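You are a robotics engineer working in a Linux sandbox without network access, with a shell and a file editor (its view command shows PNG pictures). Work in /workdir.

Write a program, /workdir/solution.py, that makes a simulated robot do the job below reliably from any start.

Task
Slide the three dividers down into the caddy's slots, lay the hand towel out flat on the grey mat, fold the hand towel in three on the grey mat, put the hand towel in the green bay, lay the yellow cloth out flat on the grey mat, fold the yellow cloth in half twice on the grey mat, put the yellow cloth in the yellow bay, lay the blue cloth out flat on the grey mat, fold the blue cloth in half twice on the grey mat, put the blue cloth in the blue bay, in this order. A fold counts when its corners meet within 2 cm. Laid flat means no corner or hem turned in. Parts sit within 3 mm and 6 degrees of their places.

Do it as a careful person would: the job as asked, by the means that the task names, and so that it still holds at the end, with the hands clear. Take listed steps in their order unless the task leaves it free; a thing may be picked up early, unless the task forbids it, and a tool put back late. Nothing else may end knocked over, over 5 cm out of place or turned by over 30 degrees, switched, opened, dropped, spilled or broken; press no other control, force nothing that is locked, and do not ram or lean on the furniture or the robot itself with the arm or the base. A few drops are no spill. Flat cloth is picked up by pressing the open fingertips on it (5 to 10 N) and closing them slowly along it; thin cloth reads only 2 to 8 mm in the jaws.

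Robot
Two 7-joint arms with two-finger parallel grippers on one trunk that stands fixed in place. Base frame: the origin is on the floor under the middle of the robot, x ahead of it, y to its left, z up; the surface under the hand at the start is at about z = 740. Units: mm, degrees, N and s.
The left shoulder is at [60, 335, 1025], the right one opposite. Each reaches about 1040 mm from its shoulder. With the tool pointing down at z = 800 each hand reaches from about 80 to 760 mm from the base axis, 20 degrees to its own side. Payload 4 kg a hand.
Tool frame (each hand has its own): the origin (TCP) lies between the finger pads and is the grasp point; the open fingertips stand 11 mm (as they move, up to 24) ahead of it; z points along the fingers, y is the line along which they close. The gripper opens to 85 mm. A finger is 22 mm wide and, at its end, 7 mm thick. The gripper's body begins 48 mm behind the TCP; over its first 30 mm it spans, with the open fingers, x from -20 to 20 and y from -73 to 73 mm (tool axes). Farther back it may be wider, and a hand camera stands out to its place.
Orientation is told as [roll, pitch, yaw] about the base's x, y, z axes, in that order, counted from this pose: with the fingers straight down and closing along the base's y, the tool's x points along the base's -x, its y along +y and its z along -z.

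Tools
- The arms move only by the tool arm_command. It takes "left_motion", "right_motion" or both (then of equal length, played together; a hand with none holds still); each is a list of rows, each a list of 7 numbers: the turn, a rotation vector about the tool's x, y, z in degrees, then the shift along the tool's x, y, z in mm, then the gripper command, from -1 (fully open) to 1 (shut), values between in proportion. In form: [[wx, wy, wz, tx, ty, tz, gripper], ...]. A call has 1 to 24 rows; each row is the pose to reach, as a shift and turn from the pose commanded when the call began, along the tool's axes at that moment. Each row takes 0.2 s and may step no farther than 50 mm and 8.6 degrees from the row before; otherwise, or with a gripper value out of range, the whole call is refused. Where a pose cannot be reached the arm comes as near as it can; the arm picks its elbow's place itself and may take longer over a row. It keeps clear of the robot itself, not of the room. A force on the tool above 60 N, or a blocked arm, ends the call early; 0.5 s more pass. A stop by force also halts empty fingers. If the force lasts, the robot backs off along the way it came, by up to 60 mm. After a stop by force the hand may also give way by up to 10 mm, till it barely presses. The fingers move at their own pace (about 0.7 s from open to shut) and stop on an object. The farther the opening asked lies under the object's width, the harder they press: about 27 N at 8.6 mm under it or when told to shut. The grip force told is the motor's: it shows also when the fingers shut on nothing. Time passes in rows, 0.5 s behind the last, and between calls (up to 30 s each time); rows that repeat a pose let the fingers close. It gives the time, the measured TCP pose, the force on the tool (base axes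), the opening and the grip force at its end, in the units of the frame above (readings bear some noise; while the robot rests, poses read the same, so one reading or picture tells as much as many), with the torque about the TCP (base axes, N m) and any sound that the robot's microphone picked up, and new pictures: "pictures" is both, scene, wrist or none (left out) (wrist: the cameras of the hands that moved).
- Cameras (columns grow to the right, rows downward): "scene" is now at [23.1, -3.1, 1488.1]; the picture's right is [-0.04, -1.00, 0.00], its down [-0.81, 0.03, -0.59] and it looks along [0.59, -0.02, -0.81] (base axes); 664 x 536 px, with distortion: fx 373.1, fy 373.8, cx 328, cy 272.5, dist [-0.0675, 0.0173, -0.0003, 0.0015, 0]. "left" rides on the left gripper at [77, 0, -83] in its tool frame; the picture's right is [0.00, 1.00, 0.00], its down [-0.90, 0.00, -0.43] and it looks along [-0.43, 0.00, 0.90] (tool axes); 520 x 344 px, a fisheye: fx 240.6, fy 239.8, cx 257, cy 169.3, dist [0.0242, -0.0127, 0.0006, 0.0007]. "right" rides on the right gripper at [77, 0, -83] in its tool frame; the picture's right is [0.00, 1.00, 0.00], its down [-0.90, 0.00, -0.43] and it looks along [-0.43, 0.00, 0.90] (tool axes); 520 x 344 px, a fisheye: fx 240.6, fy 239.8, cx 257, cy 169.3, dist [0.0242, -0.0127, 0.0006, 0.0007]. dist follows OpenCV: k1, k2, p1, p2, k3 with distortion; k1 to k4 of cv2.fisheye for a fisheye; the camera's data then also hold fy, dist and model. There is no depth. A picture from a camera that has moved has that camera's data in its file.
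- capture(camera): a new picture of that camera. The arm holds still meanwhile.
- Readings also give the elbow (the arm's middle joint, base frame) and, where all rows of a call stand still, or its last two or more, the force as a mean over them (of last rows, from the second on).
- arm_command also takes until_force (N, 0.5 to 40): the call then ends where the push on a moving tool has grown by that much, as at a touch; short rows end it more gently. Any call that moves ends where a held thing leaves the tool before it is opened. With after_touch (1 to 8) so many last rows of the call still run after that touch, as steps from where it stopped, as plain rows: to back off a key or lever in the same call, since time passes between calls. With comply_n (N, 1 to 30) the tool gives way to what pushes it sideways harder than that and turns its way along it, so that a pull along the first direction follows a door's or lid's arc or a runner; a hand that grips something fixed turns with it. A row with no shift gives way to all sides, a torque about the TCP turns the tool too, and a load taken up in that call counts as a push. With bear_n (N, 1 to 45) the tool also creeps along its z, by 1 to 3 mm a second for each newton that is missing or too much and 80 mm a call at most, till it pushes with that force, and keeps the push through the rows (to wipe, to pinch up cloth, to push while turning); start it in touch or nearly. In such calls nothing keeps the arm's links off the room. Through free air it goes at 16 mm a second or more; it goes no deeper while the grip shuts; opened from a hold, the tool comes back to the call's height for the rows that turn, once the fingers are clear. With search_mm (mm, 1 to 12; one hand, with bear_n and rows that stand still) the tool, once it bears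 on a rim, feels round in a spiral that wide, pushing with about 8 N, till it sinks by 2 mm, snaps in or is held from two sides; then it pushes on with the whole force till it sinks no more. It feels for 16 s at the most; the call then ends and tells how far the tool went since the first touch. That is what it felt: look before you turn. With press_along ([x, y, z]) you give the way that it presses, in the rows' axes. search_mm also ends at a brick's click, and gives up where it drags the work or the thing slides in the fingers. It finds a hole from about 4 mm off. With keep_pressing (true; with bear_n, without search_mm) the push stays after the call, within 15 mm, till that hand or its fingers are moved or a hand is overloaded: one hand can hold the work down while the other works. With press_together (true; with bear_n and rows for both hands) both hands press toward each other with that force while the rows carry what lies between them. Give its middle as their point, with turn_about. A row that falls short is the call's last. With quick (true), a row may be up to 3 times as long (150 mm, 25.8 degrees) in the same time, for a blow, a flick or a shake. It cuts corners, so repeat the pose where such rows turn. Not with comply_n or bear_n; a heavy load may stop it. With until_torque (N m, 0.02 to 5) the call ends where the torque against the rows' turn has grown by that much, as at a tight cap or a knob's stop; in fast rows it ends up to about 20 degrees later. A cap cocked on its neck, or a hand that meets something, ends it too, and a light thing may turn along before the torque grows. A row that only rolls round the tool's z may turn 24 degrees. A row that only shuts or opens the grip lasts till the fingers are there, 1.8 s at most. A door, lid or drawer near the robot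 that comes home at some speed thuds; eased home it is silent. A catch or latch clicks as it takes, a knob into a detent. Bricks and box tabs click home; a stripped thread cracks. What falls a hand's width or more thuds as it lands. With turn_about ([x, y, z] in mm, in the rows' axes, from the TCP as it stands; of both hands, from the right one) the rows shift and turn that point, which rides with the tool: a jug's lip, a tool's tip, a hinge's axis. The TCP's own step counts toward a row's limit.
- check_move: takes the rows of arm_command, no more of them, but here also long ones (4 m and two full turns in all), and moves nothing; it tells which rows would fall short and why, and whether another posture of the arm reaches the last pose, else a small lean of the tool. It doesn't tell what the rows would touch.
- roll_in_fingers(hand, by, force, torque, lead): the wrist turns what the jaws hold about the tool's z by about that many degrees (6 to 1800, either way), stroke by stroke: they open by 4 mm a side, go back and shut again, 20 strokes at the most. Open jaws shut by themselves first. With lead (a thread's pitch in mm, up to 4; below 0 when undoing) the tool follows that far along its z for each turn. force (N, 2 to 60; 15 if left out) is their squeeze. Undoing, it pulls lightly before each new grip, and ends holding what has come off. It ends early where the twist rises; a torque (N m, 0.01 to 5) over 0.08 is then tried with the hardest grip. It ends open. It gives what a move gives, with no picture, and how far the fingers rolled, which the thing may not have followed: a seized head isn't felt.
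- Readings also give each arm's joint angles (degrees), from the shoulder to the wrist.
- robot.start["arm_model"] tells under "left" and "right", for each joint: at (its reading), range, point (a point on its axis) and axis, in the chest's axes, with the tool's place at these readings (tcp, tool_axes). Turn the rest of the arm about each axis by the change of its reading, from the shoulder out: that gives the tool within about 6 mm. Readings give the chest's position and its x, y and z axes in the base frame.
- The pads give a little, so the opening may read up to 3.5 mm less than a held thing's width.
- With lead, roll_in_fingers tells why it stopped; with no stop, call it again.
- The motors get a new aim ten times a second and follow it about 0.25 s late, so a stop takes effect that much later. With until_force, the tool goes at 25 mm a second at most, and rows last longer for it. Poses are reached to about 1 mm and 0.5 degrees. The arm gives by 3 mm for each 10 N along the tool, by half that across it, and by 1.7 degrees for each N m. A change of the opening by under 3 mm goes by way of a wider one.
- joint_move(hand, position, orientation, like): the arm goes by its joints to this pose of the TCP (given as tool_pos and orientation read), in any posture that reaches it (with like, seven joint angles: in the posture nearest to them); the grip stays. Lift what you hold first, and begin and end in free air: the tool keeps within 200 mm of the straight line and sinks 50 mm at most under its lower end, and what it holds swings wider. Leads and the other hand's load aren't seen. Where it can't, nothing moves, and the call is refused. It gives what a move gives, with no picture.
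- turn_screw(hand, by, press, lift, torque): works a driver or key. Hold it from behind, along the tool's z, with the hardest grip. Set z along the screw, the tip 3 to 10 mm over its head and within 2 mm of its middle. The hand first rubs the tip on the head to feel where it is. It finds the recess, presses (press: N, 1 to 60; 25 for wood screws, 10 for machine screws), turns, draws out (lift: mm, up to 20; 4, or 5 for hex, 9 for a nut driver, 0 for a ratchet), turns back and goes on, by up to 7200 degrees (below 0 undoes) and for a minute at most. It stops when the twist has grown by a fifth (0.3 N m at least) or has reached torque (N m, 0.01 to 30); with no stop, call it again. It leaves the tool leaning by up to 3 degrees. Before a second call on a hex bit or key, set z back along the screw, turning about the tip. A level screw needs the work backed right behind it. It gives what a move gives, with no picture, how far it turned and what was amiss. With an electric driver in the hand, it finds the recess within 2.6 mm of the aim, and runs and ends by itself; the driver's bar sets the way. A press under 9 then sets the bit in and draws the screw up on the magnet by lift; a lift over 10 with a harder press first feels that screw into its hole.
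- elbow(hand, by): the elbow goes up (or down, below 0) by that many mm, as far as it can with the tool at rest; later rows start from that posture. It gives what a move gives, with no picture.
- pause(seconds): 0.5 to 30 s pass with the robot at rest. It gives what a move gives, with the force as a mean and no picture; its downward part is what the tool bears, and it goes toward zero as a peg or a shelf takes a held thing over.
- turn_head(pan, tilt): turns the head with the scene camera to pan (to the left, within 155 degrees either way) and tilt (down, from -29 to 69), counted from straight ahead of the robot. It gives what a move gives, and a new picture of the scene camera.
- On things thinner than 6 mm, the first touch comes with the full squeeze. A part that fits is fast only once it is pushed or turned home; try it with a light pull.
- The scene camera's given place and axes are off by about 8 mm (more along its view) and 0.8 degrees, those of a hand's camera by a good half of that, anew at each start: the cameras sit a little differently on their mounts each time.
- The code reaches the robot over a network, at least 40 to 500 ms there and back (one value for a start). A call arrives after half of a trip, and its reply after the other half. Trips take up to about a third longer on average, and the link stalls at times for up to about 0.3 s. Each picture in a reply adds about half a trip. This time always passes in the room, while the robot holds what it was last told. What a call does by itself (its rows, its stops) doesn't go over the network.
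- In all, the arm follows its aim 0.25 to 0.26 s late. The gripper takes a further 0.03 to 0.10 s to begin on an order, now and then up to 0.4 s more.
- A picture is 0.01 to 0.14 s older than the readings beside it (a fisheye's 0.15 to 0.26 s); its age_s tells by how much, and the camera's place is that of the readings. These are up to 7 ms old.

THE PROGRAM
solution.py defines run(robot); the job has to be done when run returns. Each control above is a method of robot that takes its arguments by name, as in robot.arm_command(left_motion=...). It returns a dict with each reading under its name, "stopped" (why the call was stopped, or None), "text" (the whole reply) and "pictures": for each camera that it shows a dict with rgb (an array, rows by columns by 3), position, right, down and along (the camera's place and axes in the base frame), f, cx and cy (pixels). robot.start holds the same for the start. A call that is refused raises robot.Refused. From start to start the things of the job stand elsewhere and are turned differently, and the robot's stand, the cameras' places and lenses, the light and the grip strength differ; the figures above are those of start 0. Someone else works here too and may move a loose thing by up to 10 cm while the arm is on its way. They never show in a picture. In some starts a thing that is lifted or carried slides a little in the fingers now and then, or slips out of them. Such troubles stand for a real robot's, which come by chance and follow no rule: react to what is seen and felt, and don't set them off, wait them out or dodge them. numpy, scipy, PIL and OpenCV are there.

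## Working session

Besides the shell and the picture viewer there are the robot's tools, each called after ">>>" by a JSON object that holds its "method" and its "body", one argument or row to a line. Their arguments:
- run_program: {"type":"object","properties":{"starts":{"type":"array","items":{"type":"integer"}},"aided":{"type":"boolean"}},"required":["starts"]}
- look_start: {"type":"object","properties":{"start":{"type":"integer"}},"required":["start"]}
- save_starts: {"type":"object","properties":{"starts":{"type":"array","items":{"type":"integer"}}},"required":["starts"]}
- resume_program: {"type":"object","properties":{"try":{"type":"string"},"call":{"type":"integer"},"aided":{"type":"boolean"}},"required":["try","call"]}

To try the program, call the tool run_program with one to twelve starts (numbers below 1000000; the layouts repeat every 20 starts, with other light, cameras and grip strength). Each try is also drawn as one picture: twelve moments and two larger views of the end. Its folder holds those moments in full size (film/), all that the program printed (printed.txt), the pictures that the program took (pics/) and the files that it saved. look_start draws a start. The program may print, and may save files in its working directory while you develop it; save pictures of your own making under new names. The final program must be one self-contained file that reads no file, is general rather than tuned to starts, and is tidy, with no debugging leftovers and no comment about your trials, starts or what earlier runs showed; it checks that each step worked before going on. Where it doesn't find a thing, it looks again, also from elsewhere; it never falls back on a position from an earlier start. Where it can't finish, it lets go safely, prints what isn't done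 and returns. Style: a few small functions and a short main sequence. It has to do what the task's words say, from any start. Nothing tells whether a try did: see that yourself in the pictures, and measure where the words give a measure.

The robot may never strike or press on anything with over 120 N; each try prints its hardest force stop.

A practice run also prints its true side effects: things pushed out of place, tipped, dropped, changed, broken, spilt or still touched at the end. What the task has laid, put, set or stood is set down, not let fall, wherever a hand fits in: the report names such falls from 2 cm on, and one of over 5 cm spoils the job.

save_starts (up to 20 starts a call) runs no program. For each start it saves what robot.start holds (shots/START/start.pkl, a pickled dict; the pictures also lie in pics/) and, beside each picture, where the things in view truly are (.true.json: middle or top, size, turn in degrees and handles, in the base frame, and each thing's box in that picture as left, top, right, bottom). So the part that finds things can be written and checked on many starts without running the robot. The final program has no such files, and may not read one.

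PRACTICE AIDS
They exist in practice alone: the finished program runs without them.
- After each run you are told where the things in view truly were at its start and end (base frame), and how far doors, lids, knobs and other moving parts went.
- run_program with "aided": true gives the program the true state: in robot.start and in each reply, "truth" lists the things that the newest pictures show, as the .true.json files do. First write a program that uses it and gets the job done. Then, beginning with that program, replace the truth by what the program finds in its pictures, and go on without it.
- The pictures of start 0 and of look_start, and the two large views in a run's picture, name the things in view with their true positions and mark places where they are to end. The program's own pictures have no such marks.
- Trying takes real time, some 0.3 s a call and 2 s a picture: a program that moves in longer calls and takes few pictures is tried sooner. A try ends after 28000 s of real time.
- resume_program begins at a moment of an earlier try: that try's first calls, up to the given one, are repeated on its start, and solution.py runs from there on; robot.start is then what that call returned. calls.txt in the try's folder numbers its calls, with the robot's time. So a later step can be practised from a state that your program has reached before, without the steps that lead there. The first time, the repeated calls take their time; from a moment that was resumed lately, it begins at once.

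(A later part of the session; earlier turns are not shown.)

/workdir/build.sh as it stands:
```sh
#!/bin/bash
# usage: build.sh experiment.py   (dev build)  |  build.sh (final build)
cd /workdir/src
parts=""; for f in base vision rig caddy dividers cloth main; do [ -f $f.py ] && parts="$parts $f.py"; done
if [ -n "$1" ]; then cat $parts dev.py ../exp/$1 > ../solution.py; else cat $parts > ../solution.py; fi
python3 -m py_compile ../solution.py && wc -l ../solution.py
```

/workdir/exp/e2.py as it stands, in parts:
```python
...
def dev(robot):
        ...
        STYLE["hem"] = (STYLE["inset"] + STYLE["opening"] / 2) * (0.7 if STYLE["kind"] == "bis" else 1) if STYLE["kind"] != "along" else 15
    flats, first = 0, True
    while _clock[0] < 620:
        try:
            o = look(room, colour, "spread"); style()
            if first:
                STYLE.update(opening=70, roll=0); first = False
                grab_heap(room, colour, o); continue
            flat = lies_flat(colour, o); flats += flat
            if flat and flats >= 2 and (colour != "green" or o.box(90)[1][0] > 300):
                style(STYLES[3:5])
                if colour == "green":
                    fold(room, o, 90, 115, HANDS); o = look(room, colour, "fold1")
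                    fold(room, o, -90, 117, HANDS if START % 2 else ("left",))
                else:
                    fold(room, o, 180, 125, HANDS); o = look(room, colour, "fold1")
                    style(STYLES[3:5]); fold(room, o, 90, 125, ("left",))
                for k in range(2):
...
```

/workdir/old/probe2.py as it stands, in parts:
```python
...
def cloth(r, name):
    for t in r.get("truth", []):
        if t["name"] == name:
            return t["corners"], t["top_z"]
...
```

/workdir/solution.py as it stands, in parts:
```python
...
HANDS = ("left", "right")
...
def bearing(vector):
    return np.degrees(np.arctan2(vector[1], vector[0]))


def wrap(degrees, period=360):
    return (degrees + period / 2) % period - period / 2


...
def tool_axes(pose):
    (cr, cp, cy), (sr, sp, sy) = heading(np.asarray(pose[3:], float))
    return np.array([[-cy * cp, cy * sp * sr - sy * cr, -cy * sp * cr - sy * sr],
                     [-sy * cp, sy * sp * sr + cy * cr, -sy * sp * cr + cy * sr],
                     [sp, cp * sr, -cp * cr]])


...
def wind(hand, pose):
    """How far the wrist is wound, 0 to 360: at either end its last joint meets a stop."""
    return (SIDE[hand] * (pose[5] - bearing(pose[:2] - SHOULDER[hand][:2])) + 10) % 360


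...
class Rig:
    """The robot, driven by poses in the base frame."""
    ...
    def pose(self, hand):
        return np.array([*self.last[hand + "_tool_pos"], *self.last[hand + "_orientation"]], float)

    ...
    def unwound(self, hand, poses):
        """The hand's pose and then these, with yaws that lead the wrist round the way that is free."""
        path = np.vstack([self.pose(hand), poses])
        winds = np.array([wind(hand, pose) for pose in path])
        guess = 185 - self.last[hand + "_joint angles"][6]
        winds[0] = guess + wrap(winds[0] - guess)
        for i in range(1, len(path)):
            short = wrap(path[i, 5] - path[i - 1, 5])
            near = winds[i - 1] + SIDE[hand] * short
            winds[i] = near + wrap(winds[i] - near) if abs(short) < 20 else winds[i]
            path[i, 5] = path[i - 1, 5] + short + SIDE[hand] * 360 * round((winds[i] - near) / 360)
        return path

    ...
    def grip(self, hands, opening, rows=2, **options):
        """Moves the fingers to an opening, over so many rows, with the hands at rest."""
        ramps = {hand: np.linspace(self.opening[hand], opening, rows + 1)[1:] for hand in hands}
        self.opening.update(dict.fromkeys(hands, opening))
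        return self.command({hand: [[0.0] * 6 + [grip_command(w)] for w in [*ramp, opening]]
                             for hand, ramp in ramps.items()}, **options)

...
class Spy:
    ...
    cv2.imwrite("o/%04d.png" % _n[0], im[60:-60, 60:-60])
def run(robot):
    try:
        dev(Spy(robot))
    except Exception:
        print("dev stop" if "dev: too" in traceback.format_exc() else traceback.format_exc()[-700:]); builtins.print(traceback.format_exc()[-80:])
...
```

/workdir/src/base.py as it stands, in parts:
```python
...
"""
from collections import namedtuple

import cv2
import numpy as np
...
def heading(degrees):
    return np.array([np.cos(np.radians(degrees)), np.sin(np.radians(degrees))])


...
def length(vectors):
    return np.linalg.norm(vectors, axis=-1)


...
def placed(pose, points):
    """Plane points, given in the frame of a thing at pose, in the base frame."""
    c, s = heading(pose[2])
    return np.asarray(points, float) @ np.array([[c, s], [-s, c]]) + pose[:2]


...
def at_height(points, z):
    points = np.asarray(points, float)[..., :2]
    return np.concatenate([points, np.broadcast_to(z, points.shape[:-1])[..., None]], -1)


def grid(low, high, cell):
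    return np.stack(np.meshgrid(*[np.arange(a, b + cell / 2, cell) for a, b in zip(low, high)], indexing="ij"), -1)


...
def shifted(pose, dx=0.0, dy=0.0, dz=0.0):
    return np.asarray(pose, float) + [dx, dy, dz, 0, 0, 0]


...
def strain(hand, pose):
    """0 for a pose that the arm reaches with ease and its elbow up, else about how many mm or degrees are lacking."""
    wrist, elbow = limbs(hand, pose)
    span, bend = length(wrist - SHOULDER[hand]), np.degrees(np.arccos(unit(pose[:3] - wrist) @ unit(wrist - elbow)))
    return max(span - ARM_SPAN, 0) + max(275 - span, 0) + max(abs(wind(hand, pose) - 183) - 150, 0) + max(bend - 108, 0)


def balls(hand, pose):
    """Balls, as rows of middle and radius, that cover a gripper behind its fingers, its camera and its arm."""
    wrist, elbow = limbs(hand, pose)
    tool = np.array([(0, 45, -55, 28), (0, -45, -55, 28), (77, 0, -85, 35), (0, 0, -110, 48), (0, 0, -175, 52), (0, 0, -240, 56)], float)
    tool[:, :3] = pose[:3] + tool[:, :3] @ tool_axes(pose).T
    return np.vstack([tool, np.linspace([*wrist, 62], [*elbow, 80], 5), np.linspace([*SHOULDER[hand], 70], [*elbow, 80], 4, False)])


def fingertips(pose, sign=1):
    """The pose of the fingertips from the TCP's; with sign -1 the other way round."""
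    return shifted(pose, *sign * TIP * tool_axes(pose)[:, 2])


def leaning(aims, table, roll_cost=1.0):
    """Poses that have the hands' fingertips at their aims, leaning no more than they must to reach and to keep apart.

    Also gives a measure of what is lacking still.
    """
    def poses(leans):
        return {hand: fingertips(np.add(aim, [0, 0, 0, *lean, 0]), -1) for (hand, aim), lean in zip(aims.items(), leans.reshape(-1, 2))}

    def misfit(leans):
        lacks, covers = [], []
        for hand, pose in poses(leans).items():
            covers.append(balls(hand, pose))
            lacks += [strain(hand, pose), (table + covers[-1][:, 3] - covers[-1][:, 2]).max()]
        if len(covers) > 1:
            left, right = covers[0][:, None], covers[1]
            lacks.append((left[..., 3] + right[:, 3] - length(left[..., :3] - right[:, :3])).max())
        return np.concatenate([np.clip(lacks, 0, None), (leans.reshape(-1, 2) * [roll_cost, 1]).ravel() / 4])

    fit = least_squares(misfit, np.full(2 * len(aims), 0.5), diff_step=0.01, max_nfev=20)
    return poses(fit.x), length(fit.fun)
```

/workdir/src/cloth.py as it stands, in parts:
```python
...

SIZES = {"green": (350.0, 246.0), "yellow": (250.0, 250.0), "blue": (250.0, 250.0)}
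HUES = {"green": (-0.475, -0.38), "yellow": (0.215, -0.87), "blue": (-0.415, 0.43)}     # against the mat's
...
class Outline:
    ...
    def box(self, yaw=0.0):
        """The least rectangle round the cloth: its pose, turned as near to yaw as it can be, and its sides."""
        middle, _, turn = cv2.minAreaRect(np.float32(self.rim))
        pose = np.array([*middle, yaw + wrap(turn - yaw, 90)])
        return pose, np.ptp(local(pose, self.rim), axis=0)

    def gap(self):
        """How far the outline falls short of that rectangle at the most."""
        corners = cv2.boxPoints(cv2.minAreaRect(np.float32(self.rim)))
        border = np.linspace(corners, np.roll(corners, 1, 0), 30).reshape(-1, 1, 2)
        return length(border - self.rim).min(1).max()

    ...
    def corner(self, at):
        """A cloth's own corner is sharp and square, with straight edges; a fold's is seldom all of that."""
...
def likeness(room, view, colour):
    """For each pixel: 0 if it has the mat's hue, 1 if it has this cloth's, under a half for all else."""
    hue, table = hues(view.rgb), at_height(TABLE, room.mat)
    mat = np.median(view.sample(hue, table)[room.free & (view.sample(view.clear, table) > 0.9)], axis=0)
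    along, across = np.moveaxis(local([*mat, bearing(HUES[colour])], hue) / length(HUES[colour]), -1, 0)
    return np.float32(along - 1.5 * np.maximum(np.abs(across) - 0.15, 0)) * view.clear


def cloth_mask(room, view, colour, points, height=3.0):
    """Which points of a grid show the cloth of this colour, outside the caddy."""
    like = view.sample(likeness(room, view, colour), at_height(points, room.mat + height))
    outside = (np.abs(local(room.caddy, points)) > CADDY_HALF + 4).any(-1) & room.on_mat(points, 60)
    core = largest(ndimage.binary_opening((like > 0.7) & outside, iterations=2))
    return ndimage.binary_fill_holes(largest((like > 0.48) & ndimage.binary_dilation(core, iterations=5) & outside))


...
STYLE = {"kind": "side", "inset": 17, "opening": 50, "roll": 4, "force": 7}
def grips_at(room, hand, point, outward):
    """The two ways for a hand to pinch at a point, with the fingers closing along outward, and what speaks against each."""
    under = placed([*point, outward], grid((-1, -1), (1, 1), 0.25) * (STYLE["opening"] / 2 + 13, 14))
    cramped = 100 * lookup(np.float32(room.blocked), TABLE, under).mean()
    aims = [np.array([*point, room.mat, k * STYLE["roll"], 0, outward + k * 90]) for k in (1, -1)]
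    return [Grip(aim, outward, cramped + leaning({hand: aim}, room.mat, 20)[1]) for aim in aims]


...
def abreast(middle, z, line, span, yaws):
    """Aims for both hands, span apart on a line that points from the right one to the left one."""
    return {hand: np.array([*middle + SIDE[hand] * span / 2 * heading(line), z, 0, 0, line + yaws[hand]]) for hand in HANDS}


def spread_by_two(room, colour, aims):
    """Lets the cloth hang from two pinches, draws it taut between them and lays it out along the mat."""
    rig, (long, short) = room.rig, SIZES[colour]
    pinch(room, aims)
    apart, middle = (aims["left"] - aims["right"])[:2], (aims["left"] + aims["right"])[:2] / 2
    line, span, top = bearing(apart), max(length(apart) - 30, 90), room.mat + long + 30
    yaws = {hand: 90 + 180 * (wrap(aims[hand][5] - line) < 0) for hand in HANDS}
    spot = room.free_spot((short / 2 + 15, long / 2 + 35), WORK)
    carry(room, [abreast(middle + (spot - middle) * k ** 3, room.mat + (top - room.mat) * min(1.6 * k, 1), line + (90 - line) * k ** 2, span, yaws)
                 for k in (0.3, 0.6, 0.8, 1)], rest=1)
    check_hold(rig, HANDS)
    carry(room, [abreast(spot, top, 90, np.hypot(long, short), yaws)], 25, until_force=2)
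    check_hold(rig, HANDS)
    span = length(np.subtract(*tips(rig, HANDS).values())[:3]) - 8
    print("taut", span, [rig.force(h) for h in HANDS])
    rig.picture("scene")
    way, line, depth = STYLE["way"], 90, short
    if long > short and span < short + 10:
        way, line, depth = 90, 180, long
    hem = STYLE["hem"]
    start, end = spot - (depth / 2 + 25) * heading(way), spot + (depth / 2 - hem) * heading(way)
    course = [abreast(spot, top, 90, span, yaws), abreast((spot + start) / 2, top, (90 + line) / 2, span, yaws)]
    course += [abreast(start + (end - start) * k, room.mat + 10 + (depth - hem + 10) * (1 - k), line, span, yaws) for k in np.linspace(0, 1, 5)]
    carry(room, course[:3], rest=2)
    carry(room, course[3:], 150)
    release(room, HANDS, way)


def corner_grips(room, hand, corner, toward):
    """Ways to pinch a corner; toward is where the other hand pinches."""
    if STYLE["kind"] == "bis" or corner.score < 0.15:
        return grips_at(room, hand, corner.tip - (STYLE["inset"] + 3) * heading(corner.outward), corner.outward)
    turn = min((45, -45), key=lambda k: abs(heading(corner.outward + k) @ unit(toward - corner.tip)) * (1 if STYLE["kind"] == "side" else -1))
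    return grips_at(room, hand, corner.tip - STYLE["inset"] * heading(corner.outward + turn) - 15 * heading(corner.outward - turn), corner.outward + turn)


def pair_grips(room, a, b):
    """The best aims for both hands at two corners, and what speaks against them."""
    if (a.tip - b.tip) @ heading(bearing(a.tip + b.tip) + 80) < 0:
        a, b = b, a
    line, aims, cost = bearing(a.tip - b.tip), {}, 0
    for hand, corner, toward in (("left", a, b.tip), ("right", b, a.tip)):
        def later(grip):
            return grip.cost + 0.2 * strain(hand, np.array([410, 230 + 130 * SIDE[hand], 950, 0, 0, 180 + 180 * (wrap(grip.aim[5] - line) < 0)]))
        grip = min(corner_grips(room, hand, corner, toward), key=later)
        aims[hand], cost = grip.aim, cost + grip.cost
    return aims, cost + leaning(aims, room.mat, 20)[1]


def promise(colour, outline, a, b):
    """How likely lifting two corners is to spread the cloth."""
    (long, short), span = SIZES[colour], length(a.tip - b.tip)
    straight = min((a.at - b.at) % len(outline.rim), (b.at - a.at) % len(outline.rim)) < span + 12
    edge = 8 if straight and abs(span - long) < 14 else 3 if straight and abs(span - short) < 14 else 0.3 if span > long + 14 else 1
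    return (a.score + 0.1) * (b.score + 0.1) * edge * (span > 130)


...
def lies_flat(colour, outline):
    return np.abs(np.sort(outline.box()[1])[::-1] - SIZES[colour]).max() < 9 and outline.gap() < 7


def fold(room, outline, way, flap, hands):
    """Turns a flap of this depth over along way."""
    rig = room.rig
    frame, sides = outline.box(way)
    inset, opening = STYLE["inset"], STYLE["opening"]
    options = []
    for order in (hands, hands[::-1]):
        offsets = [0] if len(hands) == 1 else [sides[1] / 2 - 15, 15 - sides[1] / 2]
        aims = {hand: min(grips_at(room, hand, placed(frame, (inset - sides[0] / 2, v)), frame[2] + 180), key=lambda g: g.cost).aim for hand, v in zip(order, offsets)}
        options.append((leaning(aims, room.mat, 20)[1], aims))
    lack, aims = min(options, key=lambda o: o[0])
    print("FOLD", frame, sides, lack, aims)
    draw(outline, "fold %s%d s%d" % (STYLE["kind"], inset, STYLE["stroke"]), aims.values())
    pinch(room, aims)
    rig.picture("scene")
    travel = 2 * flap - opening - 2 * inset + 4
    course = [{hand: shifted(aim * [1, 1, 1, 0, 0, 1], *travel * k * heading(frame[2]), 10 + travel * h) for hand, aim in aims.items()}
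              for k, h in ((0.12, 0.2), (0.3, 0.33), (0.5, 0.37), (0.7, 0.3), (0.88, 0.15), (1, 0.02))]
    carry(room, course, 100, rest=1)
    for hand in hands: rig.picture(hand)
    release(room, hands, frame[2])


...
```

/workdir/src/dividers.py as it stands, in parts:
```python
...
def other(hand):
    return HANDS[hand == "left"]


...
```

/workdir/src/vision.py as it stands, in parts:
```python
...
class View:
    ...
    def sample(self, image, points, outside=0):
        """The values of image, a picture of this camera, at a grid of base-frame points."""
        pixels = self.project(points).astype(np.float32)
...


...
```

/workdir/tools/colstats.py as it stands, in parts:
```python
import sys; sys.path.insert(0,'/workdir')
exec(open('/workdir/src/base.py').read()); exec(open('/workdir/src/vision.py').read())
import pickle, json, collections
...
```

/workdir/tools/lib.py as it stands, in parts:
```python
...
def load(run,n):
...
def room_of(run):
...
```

```bash
cd /workdir && python3 - <<'EOF'
k=open('src/cloth.py').read()
k=k.replace("line, span, top = bearing(apart), max(","line, span, top = 90 + wrap(bearing(apart) - 90), max(")
k=k.replace("yaws = {hand: 90 + 180 * (wrap(aims[hand][5] - line) < 0) for hand in HANDS}","""yaws = {hand: 180 * (abs(wrap(aims[hand][5] - line)) > 90) for hand in HANDS}
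    if STYLE["kind"] == "along": yaws = {hand: wrap(aims[hand][5] - line) for hand in HANDS}""")
k=k.replace("180 + 180 * (wrap(grip.aim[5] - line) < 0)]))","90 + (wrap(grip.aim[5] - line) if STYLE['kind'] == 'along' else 180 * (abs(wrap(grip.aim[5] - line)) > 90))]))")
open('src/cloth.py','w').write(k)
EOF
./build.sh e2.py
cat > tools/fake.py <<'EOF'
# dry run of solution.py against a kinematic stand-in that replays stored pictures: catches plain coding errors only
import sys, os, pickle, glob, numpy as np
run, pics = sys.argv[1], [int(a) for a in sys.argv[2:]]
os.makedirs('/tmp/fake_start'+run.split('start')[1], exist_ok=True); os.chdir('/tmp/fake_start'+run.split('start')[1])
exec(open('/workdir/solution.py').read().replace('def run(', 'def run_('))
def raw(n): return pickle.load(open('/workdir/runs/%s/v/%04d.pkl'%(run,n),'rb'))
class Fake:
    Refused = KeyError
    def __init__(s):
        s.st = dict(raw(4)[3]); s.start = s.st; s.st['text']=''; s.k = 0
    def out(s): s.st = dict(s.st, clock=s.st['clock']+4, stopped=None); return s.st
    def joint_move(s, hand, position, orientation, like):
        s.st[hand+'_tool_pos'], s.st[hand+'_orientation'] = position, orientation; s.j(hand); return s.out()
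    def j(s,h): s.st[h+'_joint angles']=[0]*6+[185-wind(h,np.array([*s.st[h+'_tool_pos'],*s.st[h+'_orientation']]))]
    def arm_command(s, **k):
        for h in HANDS:
            if h+'_motion' in k:
                rows=np.array(k[h+'_motion']); assert len(rows)<=24
                p=np.array([*s.st[h+'_tool_pos'],*s.st[h+'_orientation']]); A=tool_axes(p); r=rows[-1]
                R=A@Rotation.from_rotvec(r[:3],degrees=True).as_matrix()@np.diag([-1,1,-1])
                s.st[h+'_tool_pos']=(p[:3]+A@r[3:6]).tolist(); s.st[h+'_orientation']=Rotation.from_matrix(R).as_euler('xyz',degrees=True).tolist()
                s.st[h+'_width']=max(3,(1-r[6])*42.5); s.j(h)
        return s.out()
    def pause(s,**k): return s.out()
    def turn_head(s,**k): return s.out()
fake=Fake(); cur=[0]
def picture(self, camera):
    n=pics[cur[0]%len(pics)]
    if camera=='scene': n=max(m for m in (int(f[-8:-4]) for f in glob.glob('/workdir/runs/%s/v/*.pkl'%run)) if m<n and raw(m)[0]=='scene')
    elif self.opening[camera]>80: cur[0]+=1
    return raw(n)[1]
Rig.picture=picture
dev(Spy(fake))
EOF
python3 tools/fake.py 010_start207 35 53 82 110 139 2>&1 | tail; cut -c1-260 /tmp/fake_start207/log.txt | grep -v PINCH | head -30
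```

```text
1307 ../solution.py
[1 12s r7] TEXT ['']
[2 16s r7] TEXT ['']
[2 16s r8] SEEN spread area 35625.0 box [723.3  48.  -41.9] [293.  186.3] gap 80.6
[3 20s r9] TEXT ['']
[4 24s r9] TEXT ['']
[5 28s r9] TEXT ['']
[6 32s r9] TEXT ['']
[7 36s r9] TEXT ['']
[8 40s r9] TEXT ['']
[9 44s r9] TEXT ['']
[10 48s r9] TEXT ['']
[11 52s r9] TEXT ['']
[12 56s r9] TEXT ['']
[13 60s r9] TEXT ['']
[14 64s r9] TEXT ['']
[15 68s r9] TEXT ['']
[16 72s r9] TEXT ['']
[16 72s r10] SEEN spread area 36744.0 box [726.4  44.9 -41.4] [300.7 189.2] gap 82.4
[16 72s r11] PLAN 0.3 [0.39, 0.4] 0 {'left': array([669.3, 177.2, 741.3,   0. ,   0. , 123.6]), 'right': array([689.8,  -2.7, 741.3,   0. ,   0. , -61.2])}
[17 76s r11] TEXT ['']
[18 80s r11] TEXT ['']
[19 84s r11] TEXT ['']
[20 88s r11] TEXT ['']
[21 92s r11] TEXT ['']
[22 96s r11] TEXT ['']
[23 100s r11] TEXT ['']
[24 104s r12] TEXT ['']
[25 108s r12] TEXT ['']
[26 112s r12] TEXT ['']
[26 112s r12] taut 419.8036932986904 [array([0.1, 0.2, 0. ]), array([ 0.5, -0.1, -0.2])]
```

```bash
cd /workdir && sed -i "s/s.st\['text'\]=''/s.st['text']='clock'/" tools/fake.py && python3 tools/fake.py 010_start207 35 110 110 110 110 110 110 2>&1 | tail; cut -c1-240 /tmp/fake_start207/log.txt | grep -E "FOLD|lack|Error|trouble|PLAN|File" | head -12; python3 - <<'EOF'
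import pickle,numpy as np,cv2,glob
exec(open('/workdir/tools/lib.py').read())
run='010_start207'; room=room_of(run); pts=grid((200,50),(650,450),1.)
v=load(run,110); m=cloth_mask(room,v,'green',pts)
im=v.sample(v.rgb,at_height(pts,744))[:,:,::-1].copy()
like=v.sample(likeness(room,v,'green'),at_height(pts,744))
e=m&~ndimage.binary_erosion(m); im2=im.copy(); im2[e]=(0,0,255)
cv2.imwrite('/workdir/view/a.png',cv2.resize(np.hstack([im2,cv2.cvtColor(np.uint8(np.clip(like*200,0,255)),cv2.COLOR_GRAY2BGR)])[::-1],None,fx=1.8,fy=1.8))
EOF
```

```text
[16 72s r10] PLAN 3.53 [0.74, 0.95] 14 {'left': array([264.6, 155.6, 741.3,   0. ,   0. ,   6.2]), 'right': array([582.7, 182.5, 741.3,   0. ,   0. ,   3.5])}
[35 148s r13] PLAN 3.46 [0.74, 0.95] 11 {'left': array([283.4, 140.5, 741.3,   0. ,   0. , -83.8]), 'right': array([566.7, 164.5, 741.3,   0. ,   0. ,  93.5])}
[54 224s r15] PLAN 3.26 [0.74, 0.95] 11 {'left': array([283.4, 140.5, 741.3,   0. ,   0. , -83.8]), 'right': array([566.7, 164.5, 741.3,   0. ,   0. ,  93.5])}
[73 300s r17] PLAN 3.93 [0.74, 0.95] 8 {'left': array([266.2, 140.7, 741.3,   4. ,   0. ,   6.2]), 'right': array([583.6, 167.5, 741.3,   4. ,   0. ,   3.5])}
[92 376s r19] PLAN 4.62 [0.74, 0.95] 8 {'left': array([266.2, 140.7, 741.3,   4. ,   0. ,   6.2]), 'right': array([583.6, 167.5, 741.3,   4. ,   0. ,   3.5])}
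[111 452s r21] PLAN 5.37 [0.74, 0.95] 11 {'left': array([283.4, 140.5, 741.3,   0. ,   0. , -83.8]), 'right': array([566.7, 164.5, 741.3,   0. ,   0. ,  93.5])}
[130 528s r24] PLAN 0.43 [0.34, 0.98] 8 {'left': array([683.2, 185.4, 741.3,   4. ,   0. , 168. ]), 'right': array([ 810.1,  -45.3,  741.3,   -4. ,    0. , -149.2])}
[150 608s r26] PLAN 4.38 [0.74, 0.95] 11 {'left': array([283.4, 140.5, 741.3,   0. ,   0. , -83.8]), 'right': array([566.7, 164.5, 741.3,   0. ,   0. ,  93.5])}
```

View /workdir/view/a.png

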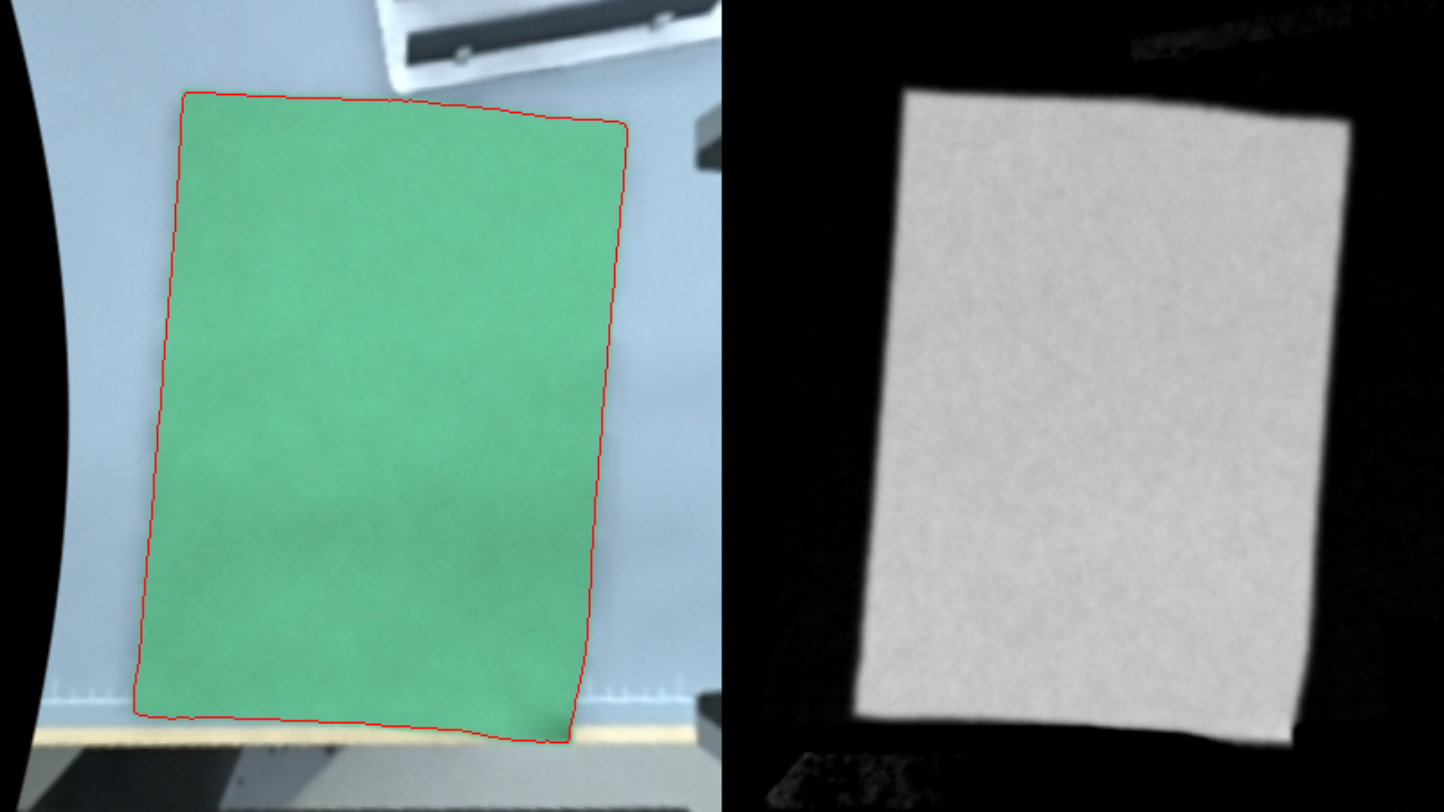

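```bash
cd /workdir && python3 - <<'EOF'
k=open('src/cloth.py').read()
k=k.replace("return np.abs(np.sort(outline.box()[1])[::-1] - SIZES[colour]).max() < 9 and outline.gap() < 7","return outline.area > 0.95 * np.prod(SIZES[colour]) and sum(corner.score > 0.15 for corner in outline.corners) == 4")
k=k.replace('"green": (350.0, 246.0)','"green": (346.0, 246.0)')
open('src/cloth.py','w').write(k)
EOF
./build.sh e2.py; python3 tools/fake.py 010_start207 35 110 110 110 110 110 110 2>&1 | tail -5;  cut -c1-240 /tmp/fake_start207/log.txt | grep -E "FOLD|lack|Error|trouble|File" | head; python3 tools/fake.py 010_start208 35 52 80 108 2>&1 | tail -5;  cut -c1-240 /tmp/fake_start208/log.txt | grep -E "FOLD|lack|Error|trouble|File" | head
```

```text
1307 ../solution.py
[134 545s r28] lack 32.8106644837922 {'left': array([ 504.4,  409.1, 1009.6,    0. ,    0. ,   64. ]), 'right': array([ 458.2,  314.4, 1009.6,    0. ,    0. ,  244. ])} {'left': array([ 503.9,  406.4, 1032.5,    2. ,   -6.6,   64. ]), 'righ
[134 545s r28] lack 35.94137432373324 {'left': array([ 467.7,  357.3, 1020.8,    0. ,    0. ,   75.4]), 'right': array([ 441.1,  255.4, 1020.8,    0. ,    0. ,  255.4])} {'left': array([ 468.2,  357.2, 1043.8,    1.4,    0.1,   75.4]), 'rig
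[134 545s r28] lack 34.90854038379535 {'left': array([ 410. ,  267.7, 1020.8,    0. ,    0. ,   90. ]), 'right': array([ 410. ,  162.3, 1020.8,    0. ,    0. ,  270. ])} {'left': array([ 410.4,  269.1, 1043.8,    1. ,    3.6,   90. ]), 'rig
```

```bash
cd /workdir && python3 - <<'EOF'
b=open('src/base.py').read()
i=b.index('def leaning(')
b=b[:i]+'''def lacks(poses, table):
    """By how much these hands' poses are out of reach, too near the table and too near each other."""
    covers = [balls(hand, pose) for hand, pose in poses.items()]
    found = [[strain(hand, pose) for hand, pose in poses.items()], *[table + cover[:, 3] - cover[:, 2] for cover in covers]]
    if len(covers) > 1:
        left, right = covers[0][:, None], covers[1]
        found.append((left[..., 3] + right[:, 3] - length(left[..., :3] - right[:, :3])).ravel())
    return np.concatenate(found).clip(0)


def leaning(aims, table, roll_cost=1.0):
    """Poses that have the fingertips at their aims and lean no more than they must, and a measure of their awkwardness."""
    def poses(leans):
        return {hand: fingertips(np.add(aims[hand], [0, 0, 0, *lean, 0]), -1) for hand, lean in zip(aims, leans.reshape(-1, 2))}

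    costs = np.tile([roll_cost / 4, 1 / 4], len(aims))
    fit = least_squares(lambda leans: np.concatenate([lacks(poses(leans), table), costs * leans]),
                        np.full(len(costs), 5.0) * (costs < 1), method="lm", x_scale=1.0, max_nfev=80)
    return poses(fit.x), length(fit.fun)
'''
open('src/base.py','w').write(b)
k=open('src/cloth.py').read()
i,j=k.index('def pair_grips('),k.index('def promise(')
k=k[:i]+'''def squared(aims, line):
    """The hands' yaws, counted from line, that have their fingers closing across it."""
    if STYLE["kind"] == "along": return {hand: wrap(aim[5] - line) for hand, aim in aims.items()}
    return {hand: 180 * (abs(wrap(aim[5] - line)) > 90) for hand, aim in aims.items()}


def pair_grips(room, a, b):
    """The best aims for both hands at two corners, and what speaks against them."""
    if (a.tip - b.tip) @ heading(bearing(a.tip + b.tip) + 80) < 0:
        a, b = b, a
    plans = []
    for left, right in product(corner_grips(room, "left", a, b.tip), corner_grips(room, "right", b, a.tip)):
        aims, apart = {"left": left.aim, "right": right.aim}, (left.aim - right.aim)[:2]
        hanging = abreast((410, 220), room.mat + 200, 90, length(apart) - 30, squared(aims, bearing(apart)))
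        plans.append((left.cost + right.cost + 0.3 * length(lacks(hanging, room.mat)) + leaning(aims, room.mat, 20)[1], aims))
    return min(plans, key=lambda plan: plan[0])[::-1]


'''+k[j:]
k=k.replace('''    yaws = {hand: 180 * (abs(wrap(aims[hand][5] - line)) > 90) for hand in HANDS}
    if STYLE["kind"] == "along": yaws = {hand: wrap(aims[hand][5] - line) for hand in HANDS}
''','''    yaws = squared(aims, line)
''')
k=k.replace('''        aims = {hand: min(grips_at(room, hand, placed(frame, (inset - sides[0] / 2, v)), frame[2] + 180), key=lambda g: g.cost).aim for hand, v in zip(order, offsets)}
        options.append((leaning(aims, room.mat, 20)[1], aims))''','''        for grips in product(*[grips_at(room, hand, placed(frame, (inset - sides[0] / 2, v)), frame[2] + 180) for hand, v in zip(order, offsets)]):
            aims = {hand: grip.aim for hand, grip in zip(order, grips)}
            later = {hand: shifted(aim, *1.4 * flap * heading(way), 30) for hand, aim in aims.items()}
            options.append((leaning(aims, room.mat, 20)[1] + leaning(later, room.mat)[1], aims))''')
open('src/cloth.py','w').write(k)
b=open('src/base.py').read().replace("from collections import namedtuple\n","from collections import namedtuple\nfrom itertools import product\n"); open('src/base.py','w').write(b)
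EOF
python3 tools/t_lean.py | head -10; cp exp/e2.py /tmp/e2.py; sed -i 's/flat = lies_flat(colour, o); flats += flat/flat = True; flats = 2/; s/o.box(90)\[1\]\[0\] > 300/True/' exp/e2.py; ./build.sh e2.py; cp /tmp/e2.py exp/e2.py; for a in "010_start207 35 110" "010_start208 35 80"; do python3 tools/fake.py $a 2>&1 | tail -5; done; cat /tmp/fake_start20[78]/log.txt | cut -c1-240 | grep -E "FOLD|lack|Error|trouble|File" | head -8; ./build.sh e2.py;  python3 tools/fake.py 010_start208 35 52 80 108 2>&1 | tail -5;  cut -c1-140 /tmp/fake_start208/log.txt | grep -E "PLAN|lack|Error|trouble|File" | head
```

```text
{'left': array([ 0.1, 15.4]), 'right': array([ 3.2, -5.1])} 22.4 0.103
{'left': array([0., 0.]), 'right': array([0., 0.])} 0.0 0.014
{'left': array([0., 0.]), 'right': array([0., 0.])} 0.0 0.013
{'left': array([0., 0.]), 'right': array([-1.7,  2. ])} 0.7 0.032
{'left': array([ 1.1, -4.1]), 'right': array([-22.5,  14.6])} 6.8 0.114
{'left': array([ 0.9, -0.2]), 'right': array([ 1.2, -0.3])} 0.4 0.414
{'left': array([0., 0.]), 'right': array([0., 0.])} 0.0 0.013
{'right': array([-1.4, 27.1])} 6.8 0.018
{'left': array([ 0., -4.]), 'right': array([ 0. , -5.4])} 1.7 0.054
{'left': array([  0.1, -16.1]), 'right': array([ 0., 10.])} 4.8 0.069
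1313 ../solution.py
[16 72s r9] FOLD [418.8 261.   94.6] [249.  353.3] 2.3005683595560718 {'right': array([265.2, 155.8, 741.3,   0. ,   0. , 184.6]), 'left': array([587.4, 181.9, 741.3,   0. ,   0. , 184.6])}
[32 136s r12] FOLD [ 723.3   48.  -131.9] [186.3 293. ] 61.63455763104232 {'right': array([862. ,   5.7, 741.3,   0. ,   0. , 138.1]), 'left': array([666.2, 181.3, 741.3,   0. ,   0. , 138.1])}
[79 324s r15] FOLD [418.8 261.   94.6] [249.  353.3] 1.6810740570856815 {'right': array([266.4, 140.8, 741.3,   4. ,   0. , 364.6]), 'left': array([588.6, 167. , 741.3,  -4. ,   0. , 184.6])}
[95 388s r18] FOLD [ 723.3   48.  -131.9] [186.3 293. ] 88.48766958402763 {'right': array([872. ,  16.8, 741.3,  -4. ,   0. , -41.9]), 'left': array([676.2, 192.4, 741.3,   4. ,   0. , 138.1])}
[142 576s r22] FOLD [418.8 261.   94.6] [249.  353.3] 2.3005683595560718 {'right': array([265.2, 155.8, 741.3,   0. ,   0. , 184.6]), 'left': array([587.4, 181.9, 741.3,   0. ,   0. , 184.6])}
[158 640s r25] FOLD [ 723.3   48.  -131.9] [186.3 293. ] 61.63455763104232 {'right': array([862. ,   5.7, 741.3,   0. ,   0. , 138.1]), 'left': array([666.2, 181.3, 741.3,   0. ,   0. , 138.1])}
[17 77s r10] FOLD [351.1 247.8 186.7] [245.3 245.8] 3.0123198885370255 {'right': array([453.8, 151.3, 740.8,   0. ,   0. , 276.7]), 'left': array([428.6, 365.6, 740.8,   0. ,   0. , 276.7])}
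[33 141s r12] FOLD [ 750.5 -286.5  128.4] [151.3 148.3] 167.00597053585986 {'left': array([ 777.6, -320.7,  740.8,    0. ,    0. ,  398.4])}
1313 ../solution.py
[17 77s r9] PLAN 0.46 [0.32, 0.96] 5 {'left': array([441.5, 378.8, 740.8,   0. ,   0. , 198.1]), 'right': array([441.9, 228.4, 740.8,   0. ,
[36 153s r11] PLAN 6.06 [0.52, 0.95] 0 {'left': array([445.6, 348.4, 740.8,   0. ,   0. , 187.4]), 'right': array([466.6, 170.2, 740.8,   0.
[55 229s r13] PLAN 0.2 [0.34, 0.4] 8 {'left': array([295.5, 456.8, 740.8,   0. ,   0. ,  88.4]), 'right': array([ 440.7,  366.8,  740.8,    
[74 305s r16] PLAN 0.04 [0.15] 2 {'right': array([ 807.9, -266.8,  740.8,    0. ,    0. , -159.4])}
[89 365s r18] PLAN 0.3 [0.32, 0.96] 3 {'left': array([435.9, 394.3, 740.8,  -4. ,   0. , -26.9]), 'right': array([ 444.5,  212.1,  740.8,   
[108 441s r20] PLAN 4.45 [0.52, 0.95] 0 {'left': array([441.5, 365. , 740.8,   4. ,   0. ,  97.4]), 'right': array([466.1, 153.1, 740.8,   4
[127 517s r23] PLAN 0.13 [0.34, 0.4] 21 {'left': array([273.5, 462.5, 740.8,   5. ,   0. , 223.4]), 'right': array([ 456.8,  350.9,  740.8, 
[146 593s r26] PLAN 0.04 [0.15] 2 {'right': array([ 813.2, -280.8,  740.8,   -4. ,    0. , -159.4])}
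```

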